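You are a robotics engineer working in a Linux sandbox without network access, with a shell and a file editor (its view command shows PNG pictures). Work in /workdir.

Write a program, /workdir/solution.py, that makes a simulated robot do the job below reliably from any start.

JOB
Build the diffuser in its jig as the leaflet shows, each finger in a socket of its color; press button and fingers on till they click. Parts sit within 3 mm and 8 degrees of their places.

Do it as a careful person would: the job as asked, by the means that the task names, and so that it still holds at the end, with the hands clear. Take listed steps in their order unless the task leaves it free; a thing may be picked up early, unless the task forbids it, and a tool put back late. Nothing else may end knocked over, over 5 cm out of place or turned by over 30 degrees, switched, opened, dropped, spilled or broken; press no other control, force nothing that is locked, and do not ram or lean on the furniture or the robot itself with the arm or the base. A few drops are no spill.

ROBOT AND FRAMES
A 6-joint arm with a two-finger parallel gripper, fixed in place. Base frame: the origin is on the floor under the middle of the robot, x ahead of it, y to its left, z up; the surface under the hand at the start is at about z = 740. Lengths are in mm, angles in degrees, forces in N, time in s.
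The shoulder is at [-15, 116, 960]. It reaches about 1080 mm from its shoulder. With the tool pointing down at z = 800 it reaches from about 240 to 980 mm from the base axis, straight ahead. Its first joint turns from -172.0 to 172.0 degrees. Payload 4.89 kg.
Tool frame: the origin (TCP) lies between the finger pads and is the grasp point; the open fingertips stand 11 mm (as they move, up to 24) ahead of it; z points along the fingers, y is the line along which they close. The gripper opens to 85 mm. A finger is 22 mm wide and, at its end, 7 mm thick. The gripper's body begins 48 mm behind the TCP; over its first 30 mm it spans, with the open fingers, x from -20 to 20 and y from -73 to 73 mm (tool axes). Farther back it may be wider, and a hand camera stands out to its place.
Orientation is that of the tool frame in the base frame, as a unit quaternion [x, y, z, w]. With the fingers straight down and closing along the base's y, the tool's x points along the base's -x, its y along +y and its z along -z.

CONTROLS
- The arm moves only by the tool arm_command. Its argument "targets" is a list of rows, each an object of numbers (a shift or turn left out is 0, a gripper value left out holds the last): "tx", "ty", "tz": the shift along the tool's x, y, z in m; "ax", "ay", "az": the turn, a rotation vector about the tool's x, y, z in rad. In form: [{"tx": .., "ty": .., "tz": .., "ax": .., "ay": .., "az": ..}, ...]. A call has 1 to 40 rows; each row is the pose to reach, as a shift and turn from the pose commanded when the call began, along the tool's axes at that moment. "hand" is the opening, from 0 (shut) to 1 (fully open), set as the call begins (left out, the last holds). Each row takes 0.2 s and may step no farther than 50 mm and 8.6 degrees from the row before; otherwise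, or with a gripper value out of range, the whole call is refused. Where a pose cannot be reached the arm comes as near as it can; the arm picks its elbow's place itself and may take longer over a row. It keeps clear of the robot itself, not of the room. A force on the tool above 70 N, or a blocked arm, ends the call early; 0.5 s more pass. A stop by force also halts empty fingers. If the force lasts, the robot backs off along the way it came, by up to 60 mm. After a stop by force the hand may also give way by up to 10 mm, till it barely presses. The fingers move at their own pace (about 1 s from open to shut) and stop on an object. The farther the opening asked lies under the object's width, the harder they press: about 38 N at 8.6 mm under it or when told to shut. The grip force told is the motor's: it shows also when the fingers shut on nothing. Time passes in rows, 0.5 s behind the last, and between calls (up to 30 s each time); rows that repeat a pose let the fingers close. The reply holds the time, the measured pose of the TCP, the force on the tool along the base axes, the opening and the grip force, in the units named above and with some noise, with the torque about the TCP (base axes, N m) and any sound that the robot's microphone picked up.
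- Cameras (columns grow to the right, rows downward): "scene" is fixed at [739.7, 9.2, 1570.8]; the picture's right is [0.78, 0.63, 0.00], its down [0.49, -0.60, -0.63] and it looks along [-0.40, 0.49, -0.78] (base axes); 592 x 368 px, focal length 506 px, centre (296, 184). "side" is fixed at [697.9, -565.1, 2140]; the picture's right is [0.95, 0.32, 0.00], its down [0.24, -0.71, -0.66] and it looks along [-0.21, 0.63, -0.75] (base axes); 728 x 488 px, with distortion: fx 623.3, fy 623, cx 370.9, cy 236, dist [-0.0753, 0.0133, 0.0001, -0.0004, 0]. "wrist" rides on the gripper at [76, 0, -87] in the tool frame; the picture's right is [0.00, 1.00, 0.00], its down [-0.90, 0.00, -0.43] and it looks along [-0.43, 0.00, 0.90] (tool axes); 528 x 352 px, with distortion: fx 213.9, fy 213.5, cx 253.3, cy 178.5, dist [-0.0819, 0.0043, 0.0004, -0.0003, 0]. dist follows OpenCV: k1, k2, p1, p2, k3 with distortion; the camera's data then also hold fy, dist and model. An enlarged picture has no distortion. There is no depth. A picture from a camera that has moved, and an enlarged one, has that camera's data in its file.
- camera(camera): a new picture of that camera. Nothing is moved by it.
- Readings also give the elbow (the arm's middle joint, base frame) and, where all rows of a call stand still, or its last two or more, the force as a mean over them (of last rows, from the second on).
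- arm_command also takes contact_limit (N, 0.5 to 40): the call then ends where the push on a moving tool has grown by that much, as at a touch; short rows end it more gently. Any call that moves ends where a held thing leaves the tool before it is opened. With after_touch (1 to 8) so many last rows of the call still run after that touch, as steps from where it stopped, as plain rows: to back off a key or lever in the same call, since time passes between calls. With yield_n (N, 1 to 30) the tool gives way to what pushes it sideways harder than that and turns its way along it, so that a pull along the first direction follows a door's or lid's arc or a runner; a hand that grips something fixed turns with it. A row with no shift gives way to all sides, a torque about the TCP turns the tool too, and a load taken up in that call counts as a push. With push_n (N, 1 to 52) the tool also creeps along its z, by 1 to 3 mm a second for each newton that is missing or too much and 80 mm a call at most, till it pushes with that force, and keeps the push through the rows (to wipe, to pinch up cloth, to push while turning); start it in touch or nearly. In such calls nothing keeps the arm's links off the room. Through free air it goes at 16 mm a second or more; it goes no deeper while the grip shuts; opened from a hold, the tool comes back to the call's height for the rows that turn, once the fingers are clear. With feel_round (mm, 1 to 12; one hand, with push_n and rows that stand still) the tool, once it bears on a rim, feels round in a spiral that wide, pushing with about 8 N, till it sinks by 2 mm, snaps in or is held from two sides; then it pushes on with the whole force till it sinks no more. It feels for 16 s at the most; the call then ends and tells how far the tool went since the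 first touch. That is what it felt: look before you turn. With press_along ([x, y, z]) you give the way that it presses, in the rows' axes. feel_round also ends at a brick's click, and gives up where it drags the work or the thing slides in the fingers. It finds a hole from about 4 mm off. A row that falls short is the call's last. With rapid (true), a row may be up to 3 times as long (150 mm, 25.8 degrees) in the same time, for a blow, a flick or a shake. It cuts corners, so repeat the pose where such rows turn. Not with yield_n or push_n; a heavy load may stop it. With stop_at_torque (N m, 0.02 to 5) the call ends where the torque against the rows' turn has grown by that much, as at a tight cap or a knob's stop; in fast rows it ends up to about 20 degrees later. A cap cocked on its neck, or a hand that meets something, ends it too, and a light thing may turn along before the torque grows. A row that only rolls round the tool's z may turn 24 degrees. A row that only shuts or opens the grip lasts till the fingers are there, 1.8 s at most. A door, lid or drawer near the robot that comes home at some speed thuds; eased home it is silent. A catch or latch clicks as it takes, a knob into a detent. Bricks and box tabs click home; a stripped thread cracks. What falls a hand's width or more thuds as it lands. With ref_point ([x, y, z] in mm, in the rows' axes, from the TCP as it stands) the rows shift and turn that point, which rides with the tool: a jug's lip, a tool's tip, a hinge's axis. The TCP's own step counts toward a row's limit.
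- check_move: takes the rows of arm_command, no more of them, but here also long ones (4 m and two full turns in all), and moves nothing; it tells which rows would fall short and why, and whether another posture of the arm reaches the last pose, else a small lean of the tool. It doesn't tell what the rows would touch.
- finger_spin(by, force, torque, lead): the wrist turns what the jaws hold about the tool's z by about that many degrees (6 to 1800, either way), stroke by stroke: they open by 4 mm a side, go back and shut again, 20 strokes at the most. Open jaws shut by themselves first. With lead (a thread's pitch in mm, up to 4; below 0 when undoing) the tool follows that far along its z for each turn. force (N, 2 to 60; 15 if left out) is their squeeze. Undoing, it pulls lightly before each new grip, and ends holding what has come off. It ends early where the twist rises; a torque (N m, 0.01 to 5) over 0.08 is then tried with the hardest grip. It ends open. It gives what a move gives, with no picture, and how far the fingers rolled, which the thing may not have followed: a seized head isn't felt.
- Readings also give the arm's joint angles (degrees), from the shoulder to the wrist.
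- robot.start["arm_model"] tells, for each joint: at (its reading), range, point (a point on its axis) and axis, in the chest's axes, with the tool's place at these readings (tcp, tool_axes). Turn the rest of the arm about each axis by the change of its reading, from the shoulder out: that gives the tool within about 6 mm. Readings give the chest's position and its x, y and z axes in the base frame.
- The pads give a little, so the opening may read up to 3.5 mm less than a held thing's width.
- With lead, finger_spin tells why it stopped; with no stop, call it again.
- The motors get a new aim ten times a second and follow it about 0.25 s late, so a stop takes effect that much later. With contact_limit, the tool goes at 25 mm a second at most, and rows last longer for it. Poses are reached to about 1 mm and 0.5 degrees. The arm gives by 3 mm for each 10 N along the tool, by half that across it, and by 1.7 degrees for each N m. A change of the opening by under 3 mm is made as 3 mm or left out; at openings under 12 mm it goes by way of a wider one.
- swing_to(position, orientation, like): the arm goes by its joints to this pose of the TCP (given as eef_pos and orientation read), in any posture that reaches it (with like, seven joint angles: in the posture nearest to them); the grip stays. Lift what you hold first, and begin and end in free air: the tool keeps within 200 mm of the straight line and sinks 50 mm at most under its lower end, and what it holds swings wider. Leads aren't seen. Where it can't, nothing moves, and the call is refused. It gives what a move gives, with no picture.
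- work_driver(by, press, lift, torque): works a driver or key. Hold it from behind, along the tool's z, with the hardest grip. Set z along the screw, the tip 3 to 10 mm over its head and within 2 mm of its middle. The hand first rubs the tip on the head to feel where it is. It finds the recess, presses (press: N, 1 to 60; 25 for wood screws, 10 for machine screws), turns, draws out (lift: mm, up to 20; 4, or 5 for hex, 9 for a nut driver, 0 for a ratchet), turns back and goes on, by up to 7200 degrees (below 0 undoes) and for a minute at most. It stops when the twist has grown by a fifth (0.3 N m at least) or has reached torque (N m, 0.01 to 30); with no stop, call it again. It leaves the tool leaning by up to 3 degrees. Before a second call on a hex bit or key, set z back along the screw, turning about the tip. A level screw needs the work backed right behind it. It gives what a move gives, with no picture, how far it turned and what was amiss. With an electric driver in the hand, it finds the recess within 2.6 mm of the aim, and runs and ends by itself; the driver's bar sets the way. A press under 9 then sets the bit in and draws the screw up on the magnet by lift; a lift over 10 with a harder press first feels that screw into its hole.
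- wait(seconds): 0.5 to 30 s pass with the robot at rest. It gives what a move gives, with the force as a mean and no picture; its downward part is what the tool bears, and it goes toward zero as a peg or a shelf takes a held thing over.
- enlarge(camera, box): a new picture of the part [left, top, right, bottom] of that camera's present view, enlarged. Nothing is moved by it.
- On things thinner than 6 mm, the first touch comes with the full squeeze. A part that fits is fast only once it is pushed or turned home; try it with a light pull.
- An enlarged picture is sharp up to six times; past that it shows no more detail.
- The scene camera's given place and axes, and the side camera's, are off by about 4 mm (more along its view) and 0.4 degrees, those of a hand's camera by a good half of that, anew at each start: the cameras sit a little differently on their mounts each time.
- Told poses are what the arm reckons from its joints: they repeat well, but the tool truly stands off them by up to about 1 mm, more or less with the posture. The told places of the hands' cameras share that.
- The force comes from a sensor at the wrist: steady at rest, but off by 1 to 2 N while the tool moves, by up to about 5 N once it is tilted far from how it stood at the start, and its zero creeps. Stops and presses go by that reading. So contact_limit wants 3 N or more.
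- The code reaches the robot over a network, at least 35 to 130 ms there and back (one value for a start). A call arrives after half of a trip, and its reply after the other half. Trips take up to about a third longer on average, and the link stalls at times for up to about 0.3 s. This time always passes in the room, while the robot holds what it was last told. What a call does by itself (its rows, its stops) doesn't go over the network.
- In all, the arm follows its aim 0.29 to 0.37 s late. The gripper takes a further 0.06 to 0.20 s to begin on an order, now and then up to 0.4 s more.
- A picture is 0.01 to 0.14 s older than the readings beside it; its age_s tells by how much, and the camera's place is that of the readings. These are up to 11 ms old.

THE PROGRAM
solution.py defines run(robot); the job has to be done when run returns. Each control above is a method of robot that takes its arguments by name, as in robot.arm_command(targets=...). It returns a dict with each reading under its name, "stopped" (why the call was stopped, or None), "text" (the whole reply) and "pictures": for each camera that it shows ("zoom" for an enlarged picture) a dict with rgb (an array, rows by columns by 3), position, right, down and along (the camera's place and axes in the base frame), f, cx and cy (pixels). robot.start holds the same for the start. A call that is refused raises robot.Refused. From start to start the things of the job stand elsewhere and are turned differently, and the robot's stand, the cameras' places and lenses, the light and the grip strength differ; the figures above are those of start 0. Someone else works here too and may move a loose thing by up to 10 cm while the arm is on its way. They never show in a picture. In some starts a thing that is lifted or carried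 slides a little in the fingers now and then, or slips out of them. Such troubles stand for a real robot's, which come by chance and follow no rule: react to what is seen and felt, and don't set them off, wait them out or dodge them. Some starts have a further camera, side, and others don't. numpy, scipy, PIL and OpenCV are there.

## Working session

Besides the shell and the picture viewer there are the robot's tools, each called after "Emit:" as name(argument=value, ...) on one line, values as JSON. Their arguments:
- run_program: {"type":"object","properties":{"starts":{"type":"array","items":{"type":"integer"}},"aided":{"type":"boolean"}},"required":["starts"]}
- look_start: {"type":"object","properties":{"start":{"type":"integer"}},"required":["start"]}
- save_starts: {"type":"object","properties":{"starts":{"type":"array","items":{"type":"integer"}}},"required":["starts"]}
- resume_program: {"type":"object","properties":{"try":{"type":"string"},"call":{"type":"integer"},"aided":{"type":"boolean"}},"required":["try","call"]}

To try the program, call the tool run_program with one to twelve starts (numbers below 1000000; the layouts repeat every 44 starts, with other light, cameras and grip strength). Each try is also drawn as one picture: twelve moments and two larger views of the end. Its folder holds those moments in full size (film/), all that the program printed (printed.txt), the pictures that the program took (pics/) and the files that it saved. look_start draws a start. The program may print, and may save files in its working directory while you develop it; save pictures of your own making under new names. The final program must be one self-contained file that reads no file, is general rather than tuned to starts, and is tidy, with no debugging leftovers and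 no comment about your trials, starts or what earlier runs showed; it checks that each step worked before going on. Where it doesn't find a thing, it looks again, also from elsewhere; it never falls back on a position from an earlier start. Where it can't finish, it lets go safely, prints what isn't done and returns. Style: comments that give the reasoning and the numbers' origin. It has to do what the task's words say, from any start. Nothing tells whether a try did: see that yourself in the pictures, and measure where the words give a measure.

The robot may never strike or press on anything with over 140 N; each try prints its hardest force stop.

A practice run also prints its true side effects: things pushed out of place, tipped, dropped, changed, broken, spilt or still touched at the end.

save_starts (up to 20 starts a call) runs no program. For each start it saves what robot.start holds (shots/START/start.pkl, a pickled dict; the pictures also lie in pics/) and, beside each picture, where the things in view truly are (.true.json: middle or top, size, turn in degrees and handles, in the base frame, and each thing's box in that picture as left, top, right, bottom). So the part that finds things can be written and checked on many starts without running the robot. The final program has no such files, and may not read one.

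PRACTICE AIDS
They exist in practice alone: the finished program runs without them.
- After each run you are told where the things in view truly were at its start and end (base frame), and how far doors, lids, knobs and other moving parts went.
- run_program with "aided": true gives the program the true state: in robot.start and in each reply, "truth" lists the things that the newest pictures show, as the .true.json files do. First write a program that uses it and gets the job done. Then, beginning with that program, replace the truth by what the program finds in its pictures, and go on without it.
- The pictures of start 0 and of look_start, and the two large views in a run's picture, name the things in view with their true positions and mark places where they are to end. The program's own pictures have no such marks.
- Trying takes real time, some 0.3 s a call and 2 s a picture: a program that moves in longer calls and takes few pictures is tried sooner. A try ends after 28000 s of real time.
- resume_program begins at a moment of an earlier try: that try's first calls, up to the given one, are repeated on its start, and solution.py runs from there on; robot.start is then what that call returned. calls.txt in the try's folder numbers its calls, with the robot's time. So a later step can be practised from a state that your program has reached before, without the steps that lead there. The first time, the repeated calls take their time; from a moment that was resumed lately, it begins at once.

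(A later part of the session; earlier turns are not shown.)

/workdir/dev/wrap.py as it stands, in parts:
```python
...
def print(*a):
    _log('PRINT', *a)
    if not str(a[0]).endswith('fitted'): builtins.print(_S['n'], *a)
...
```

Emit:
run_program(starts=[3039,3037,3047,3048,3049,3050,3051,3052,3053,3054])

```text
start 3039: the program ran to its end; ended at 686 s after 400 calls; force stops 0; side effects: none; picture: runs/057_start3039/film.png
truly, at the start (base frame, mm): air baffle middle [216.0, 449.0, 752.0], turned -164.0 degrees; face plate middle [358.0, 697.0, 751.0], turned -139.0 degrees; center button middle [317.0, 474.0, 749.0], turned 8.0 degrees; long finger middle [540.0, 330.0, 747.0], turned 176.0 degrees; long finger middle [394.0, 470.0, 747.0], turned 150.0 degrees; long finger middle [412.0, 362.0, 747.0], turned -175.0 degrees; short finger middle [480.0, 354.0, 747.0], turned -42.0 degrees; short finger middle [326.0, 602.0, 747.0], turned -46.0 degrees; short finger middle [323.0, 549.0, 747.0], turned 108.0 degrees; diffuser bowl middle [456.0, 555.0, 796.0], turned -45.0 degrees; red gift box lid flap middle [450.0, 222.0, 741.0], turned to -0.0 degrees (shut 90.0, open 0.0); red gift box lid middle [510.0, 162.0, 741.0], turned to -0.0 degrees (shut 90.0, open 0.0); red gift box left lid wing middle [432.0, 87.0, 741.0], turned to 0.0 degrees (shut 90.0, open 0.0); red gift box right lid wing middle [584.0, 240.0, 741.0], turned to 0.0 degrees (shut 90.0, open 0.0); lamp lens middle [179.0, 652.0, 753.0], turned -45.0 degrees
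truly, at the end (base frame, mm): air baffle middle [456.0, 555.0, 809.0], turned 180.0 degrees; face plate middle [456.0, 555.0, 830.0], turned -164.0 degrees; center button middle [456.0, 555.0, 850.0], turned -17.0 degrees; long finger middle [428.0, 526.0, 842.0], turned -70.0 degrees; long finger middle [445.0, 593.0, 842.0], turned 53.0 degrees; long finger middle [495.0, 545.0, 842.0], turned -46.0 degrees; short finger middle [417.0, 564.0, 836.0], turned 153.0 degrees; short finger middle [467.0, 516.0, 836.0], turned 143.0 degrees; short finger middle [483.0, 584.0, 836.0], turned -46.0 degrees; diffuser bowl middle [456.0, 555.0, 796.0], turned -44.0 degrees; red gift box lid flap middle [450.0, 222.0, 741.0], turned to -0.0 degrees (shut 90.0, open 0.0); lamp lens middle [179.0, 652.0, 753.0], turned -45.0 degrees; medium roller middle [229.0, 703.0, 771.0], turned -45.0 degrees; red gift box lid middle [510.0, 162.0, 741.0], turned to -0.0 degrees (shut 90.0, open 0.0); red gift box right lid wing middle [584.0, 240.0, 741.0], turned to 0.0 degrees (shut 90.0, open 0.0); red gift box left lid wing middle [432.0, 87.0, 741.0], turned to 0.0 degrees (shut 90.0, open 0.0)
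truly, parts that move: red gift box lid flap turns from 90 (shut) to 0 (open) degrees: -0 at the start, -0 to -0 on the way, -0 at the end; red gift box lid turns from 90 (shut) to 0 (open) degrees: -0 at the start, -0 to -0 on the way, -0 at the end; red gift box left lid wing turns from 90 (shut) to 0 (open) degrees: 0 at the start, 0 to 0 on the way, 0 at the end; red gift box right lid wing turns from 90 (shut) to 0 (open) degrees: 0 at the start, 0 to 0 on the way, 0 at the end; red gift box right back ear turns from 90 (shut) to 0 (open) degrees: 0 at the start, 0 to 0 on the way, 0 at the end; red gift box back wall turns from 90 (shut) to 0 (open) degrees: -0 at the start, -0 to -0 on the way, -0 at the end
air baffle fitted
face plate fitted
trying again: the centre button is no longer where it was
centre button fitted
long finger fitted
long finger fitted
trying again: the long finger slipped out of the hand
long finger fitted
short finger fitted
short finger fitted
short finger fitted

start 3037: the program ran to its end; ended at 688 s after 425 calls; force stops 0; side effects: none; picture: runs/057_start3037/film.png
truly, at the start (base frame, mm): air baffle middle [345.0, 594.0, 752.0], turned -172.0 degrees; face plate middle [419.0, 680.0, 751.0], turned -52.0 degrees; center button middle [453.0, 339.0, 749.0], turned 39.0 degrees; long finger middle [651.0, 527.0, 747.0], turned 24.0 degrees; long finger middle [419.0, 487.0, 747.0], turned 106.0 degrees; long finger middle [372.0, 436.0, 747.0], turned -139.0 degrees; short finger middle [429.0, 417.0, 747.0], turned -137.0 degrees; short finger middle [305.0, 498.0, 747.0], turned 40.0 degrees; short finger middle [768.0, 469.0, 747.0], turned 174.0 degrees; red gift box lid middle [581.0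, 162.0, 741.0], turned to -0.0 degrees (shut 90.0, open 0.0); red gift box lid flap middle [520.0, 222.0, 741.0], turned to -0.0 degrees (shut 90.0, open 0.0); red gift box left lid wing middle [502.0, 87.0, 741.0], turned to 0.0 degrees (shut 90.0, open 0.0); red gift box back wall middle [644.0, 98.0, 741.0], turned to -0.0 degrees (shut 90.0, open 0.0); red gift box right lid wing middle [655.0, 240.0, 741.0], turned to 0.0 degrees (shut 90.0, open 0.0); red gift box left back ear middle [562.0, 11.0, 741.0], turned to 0.0 degrees (shut 90.0, open 0.0); red gift box right back ear middle [731.0, 181.0, 741.0], turned to 0.0 degrees (shut 90.0, open 0.0)
truly, at the end (base frame, mm): air baffle middle [527.0, 555.0, 809.0], turned 173.0 degrees; face plate middle [527.0, 554.0, 830.0], turned -45.0 degrees; center button middle [527.0, 555.0, 850.0], turned 54.0 degrees; long finger middle [565.0, 544.0, 842.0], turned -21.0 degrees; long finger middle [516.0, 593.0, 842.0], turned 22.0 degrees; long finger middle [498.0, 526.0, 842.0], turned 94.0 degrees; short finger middle [555.0, 583.0, 836.0], turned -85.0 degrees; short finger middle [488.0, 565.0, 836.0], turned 50.0 degrees; short finger middle [537.0, 516.0, 836.0], turned 73.0 degrees; diffuser bowl middle [527.0, 555.0, 796.0], turned -46.0 degrees; red gift box lid flap middle [520.0, 222.0, 741.0], turned to -0.0 degrees (shut 90.0, open 0.0); lamp lens middle [249.0, 652.0, 753.0], turned -45.0 degrees; medium roller middle [300.0, 703.0, 771.0], turned -45.0 degrees; red gift box lid middle [581.0, 162.0, 741.0], turned to -0.0 degrees (shut 90.0, open 0.0); red gift box right lid wing middle [655.0, 240.0, 741.0], turned to 0.0 degrees (shut 90.0, open 0.0); red gift box left lid wing middle [502.0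, 87.0, 741.0], turned to 0.0 degrees (shut 90.0, open 0.0)
truly, parts that move: red gift box lid turns from 90 (shut) to 0 (open) degrees: -0 at the start, -0 to -0 on the way, -0 at the end; red gift box lid flap turns from 90 (shut) to 0 (open) degrees: -0 at the start, -0 to -0 on the way, -0 at the end; red gift box left lid wing turns from 90 (shut) to 0 (open) degrees: 0 at the start, 0 to 0 on the way, 0 at the end; red gift box back wall turns from 90 (shut) to 0 (open) degrees: -0 at the start, -0 to -0 on the way, -0 at the end; red gift box right lid wing turns from 90 (shut) to 0 (open) degrees: 0 at the start, 0 to 0 on the way, 0 at the end; red gift box left back ear turns from 90 (shut) to 0 (open) degrees: 0 at the start, 0 to 0 on the way, 0 at the end; red gift box right back ear turns from 90 (shut) to 0 (open) degrees: 0 at the start, 0 to 0 on the way, 0 at the end
air baffle fitted
trying again: the face plate slipped out of the hand
face plate fitted
trying again: the centre button is no longer where it was
centre button fitted
long finger fitted
long finger fitted
long finger fitted
short finger fitted
trying again: the short finger slipped out of the hand
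short finger fitted
short finger fitted

start 3047: the program ran to its end; ended at 711 s after 390 calls; force stops 0; side effects: none; picture: runs/057_start3047/film.png
truly, at the start (base frame, mm): air baffle middle [170.0, 630.0, 752.0], turned 11.0 degrees; face plate middle [324.0, 840.0, 751.0], turned -41.0 degrees; center button middle [574.0, 557.0, 749.0], turned -122.0 degrees; long finger middle [286.0, 631.0, 747.0], turned -100.0 degrees; long finger middle [338.0, 651.0, 747.0], turned -92.0 degrees; long finger middle [560.0, 692.0, 747.0], turned 163.0 degrees; short finger middle [638.0, 629.0, 747.0], turned 6.0 degrees; short finger middle [487.0, 816.0, 747.0], turned 142.0 degrees; short finger middle [235.0, 740.0, 747.0], turned 21.0 degrees; red gift box left side middle [521.0, 122.0, 741.0], turned to -0.0 degrees (shut 90.0, open 0.0); red gift box left back ear middle [455.0, 188.0, 741.0], turned to 0.0 degrees (shut 90.0, open 0.0); red gift box middle [606.0, 207.0, 741.0], turned 45.0 degrees; red gift box back wall middle [538.0, 275.0, 741.0], turned to -0.0 degrees (shut 90.0, open 0.0); red gift box left front ear middle [586.0, 57.0, 741.0], turned to -0.0 degrees (shut 90.0, open 0.0); red gift box front wall middle [673.0, 140.0, 741.0], turned to -0.0 degrees (shut 90.0, open 0.0); red gift box left lid wing middle [396.0, 264.0, 741.0], turned to 0.0 degrees (shut 90.0, open 0.0)
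truly, at the end (base frame, mm): air baffle middle [420.0, 732.0, 809.0], turned -5.0 degrees; face plate middle [421.0, 732.0, 830.0], turned -45.0 degrees; center button middle [421.0, 732.0, 850.0], turned -104.0 degrees; long finger middle [392.0, 704.0, 842.0], turned 158.0 degrees; long finger middle [459.0, 722.0, 842.0], turned 30.0 degrees; long finger middle [410.0, 771.0, 842.0], turned 95.0 degrees; short finger middle [431.0, 693.0, 836.0], turned 148.0 degrees; short finger middle [382.0, 742.0, 836.0], turned 14.0 degrees; short finger middle [449.0, 760.0, 836.0], turned 61.0 degrees; diffuser bowl middle [421.0, 732.0, 796.0], turned -43.0 degrees; red gift box lid flap middle [414.0, 399.0, 741.0], turned to -0.0 degrees (shut 90.0, open 0.0); lamp lens middle [143.0, 828.0, 753.0], turned -45.0 degrees; medium roller middle [194.0, 879.0, 771.0], turned -45.0 degrees; red gift box lid middle [475.0, 338.0, 741.0], turned to -0.0 degrees (shut 90.0, open 0.0); red gift box right lid wing middle [549.0, 417.0, 741.0], turned to 0.0 degrees (shut 90.0, open 0.0); red gift box left lid wing middle [396.0, 264.0, 741.0], turned to 0.0 degrees (shut 90.0, open 0.0)
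truly, parts that move: red gift box left side turns from 90 (shut) to 0 (open) degrees: -0 at the start, -0 to -0 on the way, -0 at the end; red gift box left back ear turns from 90 (shut) to 0 (open) degrees: 0 at the start, 0 to 0 on the way, 0 at the end; red gift box back wall turns from 90 (shut) to 0 (open) degrees: -0 at the start, -0 to -0 on the way, -0 at the end; red gift box left front ear turns from 90 (shut) to 0 (open) degrees: -0 at the start, -0 to -0 on the way, -0 at the end; red gift box front wall turns from 90 (shut) to 0 (open) degrees: -0 at the start, -0 to -0 on the way, -0 at the end; red gift box left lid wing turns from 90 (shut) to 0 (open) degrees: 0 at the start, 0 to 0 on the way, 0 at the end; red gift box right lid wing turns from 90 (shut) to 0 (open) degrees: 0 at the start, 0 to 0 on the way, 0 at the end; red gift box lid flap turns from 90 (shut) to 0 (open) degrees: -0 at the start, -0 to -0 on the way, -0 at the end
air baffle fitted
face plate fitted
centre button fitted
long finger fitted
long finger fitted
long finger fitted
short finger fitted
trying again: the short finger slipped out of the hand
short finger fitted
short finger fitted

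start 3048: the program ran to its end; ended at 637 s after 372 calls; force stops 0; side effects: none; picture: runs/057_start3048/film.png
truly, at the start (base frame, mm): air baffle middle [303.0, 749.0, 752.0], turned -106.0 degrees; face plate middle [421.0, 792.0, 751.0], turned -40.0 degrees; center button middle [450.0, 506.0, 749.0], turned 92.0 degrees; long finger middle [706.0, 482.0, 747.0], turned 0.0 degrees; long finger middle [473.0, 452.0, 747.0], turned 130.0 degrees; long finger middle [409.0, 594.0, 747.0], turned -147.0 degrees; short finger middle [375.0, 534.0, 747.0], turned 50.0 degrees; short finger middle [267.0, 658.0, 747.0], turned 60.0 degrees; short finger middle [323.0, 650.0, 747.0], turned -56.0 degrees; lamp lens middle [214.0, 758.0, 753.0], turned -45.0 degrees; medium roller middle [265.0, 809.0, 771.0], turned -45.0 degrees; heat dial middle [170.0, 802.0, 748.0], turned -5.0 degrees; small roller middle [126.0, 845.0, 771.0], turned -45.0 degrees; small roller middle [221.0, 852.0, 771.0], turned -45.0 degrees; diffuser bowl middle [491.0, 661.0, 796.0], turned -45.0 degrees; large roller middle [316.0, 859.0, 771.0], turned -45.0 degrees
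truly, at the end (base frame, mm): air baffle middle [492.0, 662.0, 809.0], turned -180.0 degrees; face plate middle [492.0, 661.0, 830.0], turned -45.0 degrees; center button middle [492.0, 661.0, 850.0], turned 128.0 degrees; long finger middle [481.0, 699.0, 842.0], turned 137.0 degrees; long finger middle [463.0, 632.0, 842.0], turned -33.0 degrees; long finger middle [530.0, 651.0, 842.0], turned -32.0 degrees; short finger middle [520.0, 689.0, 836.0], turned 73.0 degrees; short finger middle [453.0, 671.0, 836.0], turned 7.0 degrees; short finger middle [502.0, 622.0, 836.0], turned -150.0 degrees; diffuser bowl middle [492.0, 661.0, 796.0], turned -44.0 degrees; red gift box lid flap middle [485.0, 328.0, 741.0], turned to -0.0 degrees (shut 90.0, open 0.0); lamp lens middle [214.0, 758.0, 753.0], turned -45.0 degrees; medium roller middle [265.0, 809.0, 771.0], turned -45.0 degrees; red gift box lid middle [545.0, 268.0, 741.0], turned to -0.0 degrees (shut 90.0, open 0.0); red gift box right lid wing middle [620.0, 346.0, 741.0], turned to 0.0 degrees (shut 90.0, open 0.0); red gift box left lid wing middle [467.0, 193.0, 741.0], turned to 0.0 degrees (shut 90.0, open 0.0)
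truly, parts that move: red gift box right lid wing turns from 90 (shut) to 0 (open) degrees: 0 at the start, 0 to 0 on the way, 0 at the end; red gift box lid flap turns from 90 (shut) to 0 (open) degrees: -0 at the start, -0 to -0 on the way, -0 at the end; red gift box right back ear turns from 90 (shut) to 0 (open) degrees: 0 at the start, 0 to 0 on the way, 0 at the end; red gift box lid turns from 90 (shut) to 0 (open) degrees: -0 at the start, -0 to -0 on the way, -0 at the end; red gift box back wall turns from 90 (shut) to 0 (open) degrees: -0 at the start, -0 to -0 on the way, -0 at the end; red gift box left lid wing turns from 90 (shut) to 0 (open) degrees: 0 at the start, 0 to 0 on the way, 0 at the end; red gift box right side turns from 90 (shut) to 0 (open) degrees: -0 at the start, -0 to -0 on the way, -0 at the end
air baffle fitted
face plate fitted
centre button fitted
long finger fitted
long finger fitted
long finger fitted
short finger fitted
short finger fitted
short finger fitted

start 3049: the program ran to its end; ended at 675 s after 387 calls; force stops 0; side effects: none; picture: runs/057_start3049/film.png
truly, at the start (base frame, mm): air baffle middle [334.0, 524.0, 752.0], turned -125.0 degrees; face plate middle [456.0, 713.0, 751.0], turned -54.0 degrees; center button middle [516.0, 431.0, 749.0], turned -75.0 degrees; long finger middle [404.0, 602.0, 747.0], turned -123.0 degrees; long finger middle [440.0, 543.0, 747.0], turned 178.0 degrees; long finger middle [753.0, 416.0, 747.0], turned 150.0 degrees; short finger middle [601.0, 495.0, 747.0], turned 128.0 degrees; short finger middle [644.0, 540.0, 747.0], turned 8.0 degrees; short finger middle [416.0, 457.0, 747.0], turned 139.0 degrees; small roller middle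 [197.0, 775.0, 771.0], turned -45.0 degrees; lamp lens middle [285.0, 687.0, 753.0], turned -45.0 degrees; heat dial middle [241.0, 731.0, 748.0], turned -5.0 degrees; pin tub middle [130.0, 827.0, 757.0], turned -45.0 degrees; small roller middle [292.0, 782.0, 771.0], turned -45.0 degrees
truly, at the end (base frame, mm): air baffle middle [562.0, 591.0, 809.0], turned -135.0 degrees; face plate middle [562.0, 591.0, 830.0], turned -44.0 degrees; center button middle [562.0, 590.0, 850.0], turned -67.0 degrees; long finger middle [601.0, 582.0, 842.0], turned -61.0 degrees; long finger middle [551.0, 629.0, 842.0], turned 1.0 degrees; long finger middle [534.0, 562.0, 842.0], turned -12.0 degrees; short finger middle [589.0, 620.0, 836.0], turned -12.0 degrees; short finger middle [523.0, 600.0, 836.0], turned 37.0 degrees; short finger middle [573.0, 553.0, 836.0], turned 37.0 degrees; diffuser bowl middle [562.0, 590.0, 796.0], turned -43.0 degrees; red gift box lid flap middle [556.0, 257.0, 741.0], turned to -0.0 degrees (shut 90.0, open 0.0); lamp lens middle [285.0, 687.0, 753.0], turned -45.0 degrees; medium roller middle [336.0, 738.0, 771.0], turned -45.0 degrees; red gift box lid middle [616.0, 197.0, 741.0], turned to -0.0 degrees (shut 90.0, open 0.0); red gift box right lid wing middle [690.0, 276.0, 741.0], turned to 0.0 degrees (shut 90.0, open 0.0); red gift box left lid wing middle [538.0, 123.0, 741.0], turned to 0.0 degrees (shut 90.0, open 0.0)
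truly, parts that move: red gift box right lid wing turns from 90 (shut) to 0 (open) degrees: 0 at the start, 0 to 0 on the way, 0 at the end; red gift box lid flap turns from 90 (shut) to 0 (open) degrees: -0 at the start, -0 to -0 on the way, -0 at the end; red gift box right back ear turns from 90 (shut) to 0 (open) degrees: 0 at the start, 0 to 0 on the way, 0 at the end; red gift box lid turns from 90 (shut) to 0 (open) degrees: -0 at the start, -0 to -0 on the way, -0 at the end; red gift box back wall turns from 90 (shut) to 0 (open) degrees: -0 at the start, -0 to -0 on the way, -0 at the end; red gift box left lid wing turns from 90 (shut) to 0 (open) degrees: 0 at the start, 0 to 0 on the way, 0 at the end; red gift box right side turns from 90 (shut) to 0 (open) degrees: -0 at the start, -0 to -0 on the way, -0 at the end
air baffle fitted
trying again: the face plate is no longer where it was
face plate fitted
centre button fitted
long finger fitted
long finger fitted
long finger fitted
short finger fitted
short finger fitted
short finger fitted

start 3050: the program ran to its end; ended at 637 s after 385 calls; force stops 0; side effects: none; picture: runs/057_start3050/film.png
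truly, at the start (base frame, mm): air baffle middle [208.0, 632.0, 752.0], turned -53.0 degrees; face plate middle [390.0, 825.0, 751.0], turned -134.0 degrees; center button middle [385.0, 626.0, 749.0], turned 11.0 degrees; long finger middle [582.0, 673.0, 747.0], turned 90.0 degrees; long finger middle [659.0, 655.0, 747.0], turned 133.0 degrees; long finger middle [260.0, 763.0, 747.0], turned -140.0 degrees; short finger middle [545.0, 536.0, 760.0], turned -86.0 degrees; short finger middle [565.0, 730.0, 747.0], turned 21.0 degrees; short finger middle [415.0, 544.0, 747.0], turned -73.0 degrees; red gift box lid flap middle [450.0, 363.0, 741.0], turned to -0.0 degrees (shut 90.0, open 0.0); diffuser bowl middle [456.0, 696.0, 796.0], turned -45.0 degrees; red gift box lid middle [510.0, 303.0, 741.0], turned to -0.0 degrees (shut 90.0, open 0.0); red gift box left lid wing middle [432.0, 229.0, 741.0], turned to 0.0 degrees (shut 90.0, open 0.0)
truly, at the end (base frame, mm): air baffle middle [456.0, 697.0, 809.0], turned -68.0 degrees; face plate middle [456.0, 696.0, 830.0], turned -165.0 degrees; center button middle [457.0, 697.0, 850.0], turned 11.0 degrees; long finger middle [446.0, 735.0, 842.0], turned 85.0 degrees; long finger middle [428.0, 668.0, 842.0], turned -33.0 degrees; long finger middle [495.0, 686.0, 842.0], turned 11.0 degrees; short finger middle [467.0, 658.0, 836.0], turned -21.0 degrees; short finger middle [417.0, 706.0, 836.0], turned 6.0 degrees; short finger middle [484.0, 725.0, 836.0], turned 81.0 degrees; diffuser bowl middle [457.0, 697.0, 796.0], turned -43.0 degrees; red gift box lid flap middle [450.0, 363.0, 741.0], turned to -0.0 degrees (shut 90.0, open 0.0); lamp lens middle [179.0, 793.0, 753.0], turned -45.0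 degrees; medium roller middle [229.0, 844.0, 771.0], turned -45.0 degrees; red gift box lid middle [510.0, 303.0, 741.0], turned to -0.0 degrees (shut 90.0, open 0.0); red gift box right lid wing middle [584.0, 382.0, 741.0], turned to 0.0 degrees (shut 90.0, open 0.0); red gift box left lid wing middle [432.0, 229.0, 741.0], turned to 0.0 degrees (shut 90.0, open 0.0)
truly, parts that move: red gift box lid flap turns from 90 (shut) to 0 (open) degrees: -0 at the start, -0 to -0 on the way, -0 at the end; red gift box lid turns from 90 (shut) to 0 (open) degrees: -0 at the start, -0 to -0 on the way, -0 at the end; red gift box left lid wing turns from 90 (shut) to 0 (open) degrees: 0 at the start, 0 to 0 on the way, 0 at the end; red gift box right lid wing turns from 90 (shut) to 0 (open) degrees: 0 at the start, 0 to 0 on the way, 0 at the end; red gift box right back ear turns from 90 (shut) to 0 (open) degrees: 0 at the start, 0 to 0 on the way, 0 at the end; red gift box back wall turns from 90 (shut) to 0 (open) degrees: -0 at the start, -0 to -0 on the way, -0 at the end
air baffle fitted
face plate fitted
centre button fitted
trying again: the long finger slipped out of the hand
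long finger fitted
long finger fitted
long finger fitted
short finger fitted
short finger fitted
short finger fitted

start 3051: the program ran to its end; ended at 649 s after 392 calls; force stops 0; side effects: none; picture: runs/057_start3051/film.png
truly, at the start (base frame, mm): air baffle middle [429.0, 729.0, 752.0], turned 51.0 degrees; face plate middle [284.0, 752.0, 751.0], turned -145.0 degrees; center button middle [269.0, 598.0, 749.0], turned 106.0 degrees; long finger middle [542.0, 616.0, 747.0], turned -16.0 degrees; long finger middle [558.0, 568.0, 747.0], turned -167.0 degrees; long finger middle [196.0, 561.0, 747.0], turned 92.0 degrees; short finger middle [553.0, 481.0, 747.0], turned 2.0 degrees; short finger middle [342.0, 388.0, 747.0], turned 106.0 degrees; short finger middle [251.0, 524.0, 747.0], turned 51.0 degrees; lamp lens middle [108.0, 722.0, 753.0], turned -45.0 degrees; diffuser bowl middle [385.0, 626.0, 796.0], turned -45.0 degrees; medium roller middle [159.0, 773.0, 771.0], turned -45.0 degrees; heat dial middle [64.0, 766.0, 748.0], turned -5.0 degrees
truly, at the end (base frame, mm): air baffle middle [386.0, 626.0, 809.0], turned 50.0 degrees; face plate middle [386.0, 626.0, 830.0], turned -165.0 degrees; center button middle [386.0, 626.0, 850.0], turned 114.0 degrees; long finger middle [375.0, 665.0, 842.0], turned 154.0 degrees; long finger middle [357.0, 598.0, 842.0], turned -60.0 degrees; long finger middle [424.0, 616.0, 842.0], turned -146.0 degrees; short finger middle [414.0, 654.0, 836.0], turned -175.0 degrees; short finger middle [396.0, 587.0, 836.0], turned 170.0 degrees; short finger middle [347.0, 636.0, 836.0], turned -126.0 degrees; diffuser bowl middle [386.0, 626.0, 796.0], turned -44.0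 degrees; red gift box lid flap middle [379.0, 293.0, 741.0], turned to -0.0 degrees (shut 90.0, open 0.0); lamp lens middle [108.0, 722.0, 753.0], turned -45.0 degrees; medium roller middle [159.0, 773.0, 771.0], turned -45.0 degrees; red gift box lid middle [439.0, 232.0, 741.0], turned to -0.0 degrees (shut 90.0, open 0.0); red gift box right lid wing middle [514.0, 311.0, 741.0], turned to 0.0 degrees (shut 90.0, open 0.0); red gift box left lid wing middle [361.0, 158.0, 741.0], turned to 0.0 degrees (shut 90.0, open 0.0)
truly, parts that move: red gift box right lid wing turns from 90 (shut) to 0 (open) degrees: 0 at the start, 0 to 0 on the way, 0 at the end; red gift box lid flap turns from 90 (shut) to 0 (open) degrees: -0 at the start, -0 to -0 on the way, -0 at the end; red gift box lid turns from 90 (shut) to 0 (open) degrees: -0 at the start, -0 to -0 on the way, -0 at the end; red gift box right back ear turns from 90 (shut) to 0 (open) degrees: 0 at the start, 0 to 0 on the way, 0 at the end; red gift box back wall turns from 90 (shut) to 0 (open) degrees: -0 at the start, -0 to -0 on the way, -0 at the end; red gift box left lid wing turns from 90 (shut) to 0 (open) degrees: 0 at the start, 0 to 0 on the way, 0 at the end; red gift box right side turns from 90 (shut) to 0 (open) degrees: -0 at the start, -0 to -0 on the way, -0 at the end
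air baffle fitted
face plate fitted
centre button fitted
long finger fitted
long finger fitted
long finger fitted
short finger fitted
short finger fitted
trying again: the short finger is no longer where it was
short finger fitted

start 3052: the program ran to its end; ended at 1096 s after 634 calls; force stops 0; side effects: none; picture: runs/057_start3052/film.png
truly, at the start (base frame, mm): air baffle middle [312.0, 535.0, 752.0], turned -144.0 degrees; face plate middle [424.0, 727.0, 751.0], turned -43.0 degrees; center button middle [303.0, 609.0, 749.0], turned -155.0 degrees; long finger middle [257.0, 582.0, 747.0], turned 111.0 degrees; long finger middle [484.0, 351.0, 747.0], turned 176.0 degrees; long finger middle [599.0, 639.0, 747.0], turned -152.0 degrees; short finger middle [548.0, 696.0, 747.0], turned -29.0 degrees; short finger middle [412.0, 540.0, 747.0], turned 45.0 degrees; short finger middle [624.0, 605.0, 747.0], turned -143.0 degrees; red gift box lid middle [545.0, 197.0, 741.0], turned to -0.0 degrees (shut 90.0, open 0.0); red gift box lid flap middle [485.0, 257.0, 741.0], turned to -0.0 degrees (shut 90.0, open 0.0); red gift box left lid wing middle [467.0, 123.0, 741.0], turned to 0.0 degrees (shut 90.0, open 0.0); red gift box back wall middle [609.0, 133.0, 741.0], turned to -0.0 degrees (shut 90.0, open 0.0); red gift box right lid wing middle [620.0, 276.0, 741.0], turned to 0.0 degrees (shut 90.0, open 0.0); red gift box left back ear middle [526.0, 47.0, 741.0], turned to 0.0 degrees (shut 90.0, open 0.0); red gift box right back ear middle [696.0, 216.0, 741.0], turned to 0.0 degrees (shut 90.0, open 0.0)
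truly, at the end (base frame, mm): air baffle middle [492.0, 590.0, 809.0], turned -156.0 degrees; face plate middle [492.0, 591.0, 830.0], turned -45.0 degrees; center button middle [492.0, 590.0, 850.0], turned 45.0 degrees; long finger middle [530.0, 580.0, 842.0], turned 13.0 degrees; long finger middle [463.0, 563.0, 842.0], turned 4.0 degrees; long finger middle [482.0, 629.0, 842.0], turned 89.0 degrees; short finger middle [453.0, 601.0, 836.0], turned 39.0 degrees; short finger middle [502.0, 552.0, 836.0], turned 164.0 degrees; short finger middle [520.0, 619.0, 836.0], turned 61.0 degrees; diffuser bowl middle [492.0, 590.0, 796.0], turned -45.0 degrees; red gift box lid flap middle [485.0, 257.0, 741.0], turned to -0.0 degrees (shut 90.0, open 0.0); lamp lens middle [214.0, 687.0, 753.0], turned -45.0 degrees; medium roller middle [265.0, 738.0, 771.0], turned -45.0 degrees; red gift box lid middle [545.0, 197.0, 741.0], turned to -0.0 degrees (shut 90.0, open 0.0); red gift box right lid wing middle [620.0, 276.0, 741.0], turned to 0.0 degrees (shut 90.0, open 0.0); heat dial middle [170.0, 731.0, 748.0], turned -5.0 degrees
truly, parts that move: red gift box lid turns from 90 (shut) to 0 (open) degrees: -0 at the start, -0 to -0 on the way, -0 at the end; red gift box lid flap turns from 90 (shut) to 0 (open) degrees: -0 at the start, -0 to -0 on the way, -0 at the end; red gift box left lid wing turns from 90 (shut) to 0 (open) degrees: 0 at the start, 0 to 0 on the way, 0 at the end; red gift box back wall turns from 90 (shut) to 0 (open) degrees: -0 at the start, -0 to -0 on the way, -0 at the end; red gift box right lid wing turns from 90 (shut) to 0 (open) degrees: 0 at the start, 0 to 0 on the way, 0 at the end; red gift box left back ear turns from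 90 (shut) to 0 (open) degrees: 0 at the start, 0 to 0 on the way, 0 at the end; red gift box right back ear turns from 90 (shut) to 0 (open) degrees: 0 at the start, 0 to 0 on the way, 0 at the end; red gift box right side turns from 90 (shut) to 0 (open) degrees: -0 at the start, -0 to -0 on the way, -0 at the end
air baffle fitted
face plate fitted
trying again: the centre button slipped out of the hand
trying again: no centre button was found
trying again: no centre button was found
trying again: no centre button was found
trying again: the centre button first had to be freed or turned over
trying again: the centre button first had to be freed or turned over
centre button fitted
long finger fitted
long finger fitted
long finger fitted
short finger fitted
short finger fitted
short finger fitted

start 3053: the program ran to its end; ended at 696 s after 411 calls; force stops 0; side effects: none; picture: runs/057_start3053/film.png
truly, at the start (base frame, mm): air baffle middle [347.0, 383.0, 752.0], turned 173.0 degrees; face plate middle [299.0, 671.0, 751.0], turned -48.0 degrees; center button middle [400.0, 739.0, 749.0], turned -132.0 degrees; long finger middle [368.0, 493.0, 747.0], turned -103.0 degrees; long finger middle [701.0, 523.0, 747.0], turned -36.0 degrees; long finger middle [631.0, 630.0, 747.0], turned 53.0 degrees; short finger middle [631.0, 429.0, 747.0], turned 30.0 degrees; short finger middle [523.0, 715.0, 747.0], turned -22.0 degrees; short finger middle [467.0, 404.0, 747.0], turned 89.0 degrees; red gift box back wall middle [574.0, 169.0, 741.0], turned to -0.0 degrees (shut 90.0, open 0.0); red gift box right back ear middle [661.0, 252.0, 741.0], turned to 0.0 degrees (shut 90.0, open 0.0); red gift box lid middle [510.0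, 232.0, 741.0], turned to -0.0 degrees (shut 90.0, open 0.0); red gift box right lid wing middle [584.0, 311.0, 741.0], turned to 0.0 degrees (shut 90.0, open 0.0); red gift box middle [641.0, 101.0, 741.0], turned 45.0 degrees; red gift box right side middle [726.0, 186.0, 741.0], turned to -0.0 degrees (shut 90.0, open 0.0); folding brush middle [695.0, 342.0, 750.0], turned -42.0 degrees
truly, at the end (base frame, mm): air baffle middle [457.0, 626.0, 809.0], turned 170.0 degrees; face plate middle [457.0, 626.0, 830.0], turned -43.0 degrees; center button middle [457.0, 626.0, 850.0], turned -153.0 degrees; long finger middle [429.0, 597.0, 842.0], turned 10.0 degrees; long finger middle [495.0, 617.0, 842.0], turned 54.0 degrees; long finger middle [445.0, 664.0, 842.0], turned 136.0 degrees; short finger middle [484.0, 655.0, 836.0], turned 74.0 degrees; short finger middle [468.0, 588.0, 836.0], turned -132.0 degrees; short finger middle [418.0, 635.0, 836.0], turned -52.0 degrees; diffuser bowl middle [457.0, 626.0, 796.0], turned -43.0 degrees; red gift box lid flap middle [450.0, 293.0, 741.0], turned to -0.0 degrees (shut 90.0, open 0.0); lamp lens middle [179.0, 722.0, 753.0], turned -45.0 degrees; medium roller middle [229.0, 773.0, 771.0], turned -45.0 degrees; red gift box lid middle [510.0, 232.0, 741.0], turned to -0.0 degrees (shut 90.0, open 0.0); red gift box right lid wing middle [584.0, 311.0, 741.0], turned to 0.0 degrees (shut 90.0, open 0.0); heat dial middle [135.0, 766.0, 748.0], turned -5.0 degrees
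truly, parts that move: red gift box back wall turns from 90 (shut) to 0 (open) degrees: -0 at the start, -0 to -0 on the way, -0 at the end; red gift box right back ear turns from 90 (shut) to 0 (open) degrees: 0 at the start, 0 to 0 on the way, 0 at the end; red gift box lid turns from 90 (shut) to 0 (open) degrees: -0 at the start, -0 to -0 on the way, -0 at the end; red gift box right lid wing turns from 90 (shut) to 0 (open) degrees: 0 at the start, 0 to 0 on the way, 0 at the end; red gift box right side turns from 90 (shut) to 0 (open) degrees: -0 at the start, -0 to -0 on the way, -0 at the end; red gift box lid flap turns from 90 (shut) to 0 (open) degrees: -0 at the start, -0 to -0 on the way, -0 at the end; red gift box left lid wing turns from 90 (shut) to 0 (open) degrees: 0 at the start, 0 to 0 on the way, 0 at the end; red gift box left back ear turns from 90 (shut) to 0 (open) degrees: 0 at the start, 0 to 0 on the way, 0 at the end
trying again: the air baffle is no longer where it was
air baffle fitted
trying again: the face plate slipped out of the hand
face plate fitted
centre button fitted
long finger fitted
trying again: the long finger slipped out of the hand
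long finger fitted
long finger fitted
short finger fitted
short finger fitted
short finger fitted

start 3054: the program ran to its end; ended at 680 s after 403 calls; force stops 0; side effects: none; picture: runs/057_start3054/film.png
truly, at the start (base frame, mm): air baffle middle [237.0, 436.0, 752.0], turned -107.0 degrees; face plate middle [356.0, 673.0, 751.0], turned -25.0 degrees; center button middle [435.0, 742.0, 749.0], turned -142.0 degrees; long finger middle [488.0, 453.0, 747.0], turned -36.0 degrees; long finger middle [446.0, 414.0, 747.0], turned -88.0 degrees; long finger middle [379.0, 359.0, 747.0], turned -52.0 degrees; short finger middle [614.0, 377.0, 747.0], turned 19.0 degrees; short finger middle [221.0, 535.0, 747.0], turned -128.0 degrees; short finger middle [613.0, 503.0, 747.0], turned 82.0 degrees; red gift box lid flap middle [450.0, 222.0, 741.0], turned to -0.0 degrees (shut 90.0, open 0.0); red gift box lid middle [510.0, 162.0, 741.0], turned to -0.0 degrees (shut 90.0, open 0.0); red gift box right lid wing middle [584.0, 240.0, 741.0], turned to 0.0 degrees (shut 90.0, open 0.0); red gift box left lid wing middle [432.0, 87.0, 741.0], turned to 0.0 degrees (shut 90.0, open 0.0); red gift box back wall middle [574.0, 98.0, 741.0], turned to -0.0 degrees (shut 90.0, open 0.0); red gift box right back ear middle [661.0, 181.0, 741.0], turned to 0.0 degrees (shut 90.0, open 0.0); folding brush middle [695.0, 271.0, 750.0], turned -42.0 degrees
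truly, at the end (base frame, mm): air baffle middle [456.0, 555.0, 809.0], turned -119.0 degrees; face plate middle [456.0, 554.0, 830.0], turned -45.0 degrees; center button middle [456.0, 555.0, 850.0], turned -149.0 degrees; long finger middle [446.0, 593.0, 842.0], turned 94.0 degrees; long finger middle [495.0, 544.0, 842.0], turned -76.0 degrees; long finger middle [428.0, 526.0, 842.0], turned 148.0 degrees; short finger middle [418.0, 565.0, 836.0], turned 36.0 degrees; short finger middle [467.0, 516.0, 836.0], turned 127.0 degrees; short finger middle [484.0, 583.0, 836.0], turned 29.0 degrees; diffuser bowl middle [456.0, 554.0, 796.0], turned -44.0 degrees; red gift box lid flap middle [450.0, 222.0, 741.0], turned to -0.0 degrees (shut 90.0, open 0.0); lamp lens middle [179.0, 652.0, 753.0], turned -45.0 degrees; medium roller middle [229.0, 703.0, 771.0], turned -45.0 degrees; red gift box lid middle [510.0, 162.0, 741.0], turned to -0.0 degrees (shut 90.0, open 0.0); red gift box right lid wing middle [584.0, 240.0, 741.0], turned to 0.0 degrees (shut 90.0, open 0.0); red gift box left lid wing middle [432.0, 87.0, 741.0], turned to 0.0 degrees (shut 90.0, open 0.0)
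truly, parts that move: red gift box lid flap turns from 90 (shut) to 0 (open) degrees: -0 at the start, -0 to -0 on the way, -0 at the end; red gift box lid turns from 90 (shut) to 0 (open) degrees: -0 at the start, -0 to -0 on the way, -0 at the end; red gift box right lid wing turns from 90 (shut) to 0 (open) degrees: 0 at the start, 0 to 0 on the way, 0 at the end; red gift box left lid wing turns from 90 (shut) to 0 (open) degrees: 0 at the start, 0 to 0 on the way, 0 at the end; red gift box back wall turns from 90 (shut) to 0 (open) degrees: -0 at the start, -0 to -0 on the way, -0 at the end; red gift box right back ear turns from 90 (shut) to 0 (open) degrees: 0 at the start, 0 to 0 on the way, 0 at the end
air baffle fitted
face plate fitted
centre button fitted
long finger fitted
long finger fitted
long finger fitted
short finger fitted
short finger fitted
short finger fitted
```

```bash
cd /workdir/runs/057_start3052; python3 - <<'E'
import cv2,numpy as np,glob,json
calls=[l.split() for l in open('calls.txt')]
pc=[(int(c[0]),float(c[1])) for c in calls if c[0].isdigit() and c[3] in('enlarge','camera')]
fs=sorted(glob.glob('pics/*_zoom.png'),key=lambda f:int(f[5:].split('_')[0]))
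print(len(pc),len(fs))
sel=[(c,f) for c,f in zip(pc,fs) if 62<c[0]<300]
print([(c[0],int(f[5:8])) for c,f in sel][:12], [(c[0],int(f[5:8])) for c,f in sel][-24:])
ims=[]
for c,f in sel[2:10]+sel[-22:-14]:
    im=cv2.resize(cv2.imread(f),(330,220)); cv2.putText(im,f'{c[0]} {f[5:8]}',(4,16),0,.6,(0,255,255),2); ims.append(im)
cv2.imwrite('/workdir/dev/m.png',np.vstack([np.hstack(ims[k:k+4]) for k in range(0,16,4)]))
E
```

```text
202 202
[(68, 84), (70, 87), (71, 88), (74, 91), (82, 101), (84, 103), (86, 105), (88, 108), (89, 109), (91, 111), (93, 114), (95, 116)] [(227, 264), (229, 266), (231, 268), (233, 270), (235, 273), (237, 275), (239, 277), (241, 279), (243, 281), (245, 283), (247, 286), (249, 288), (251, 290), (253, 292), (254, 293), (257, 296), (266, 306), (267, 307), (270, 310), (279, 320), (280, 321), (283, 324), (290, 331), (299, 341)]
```

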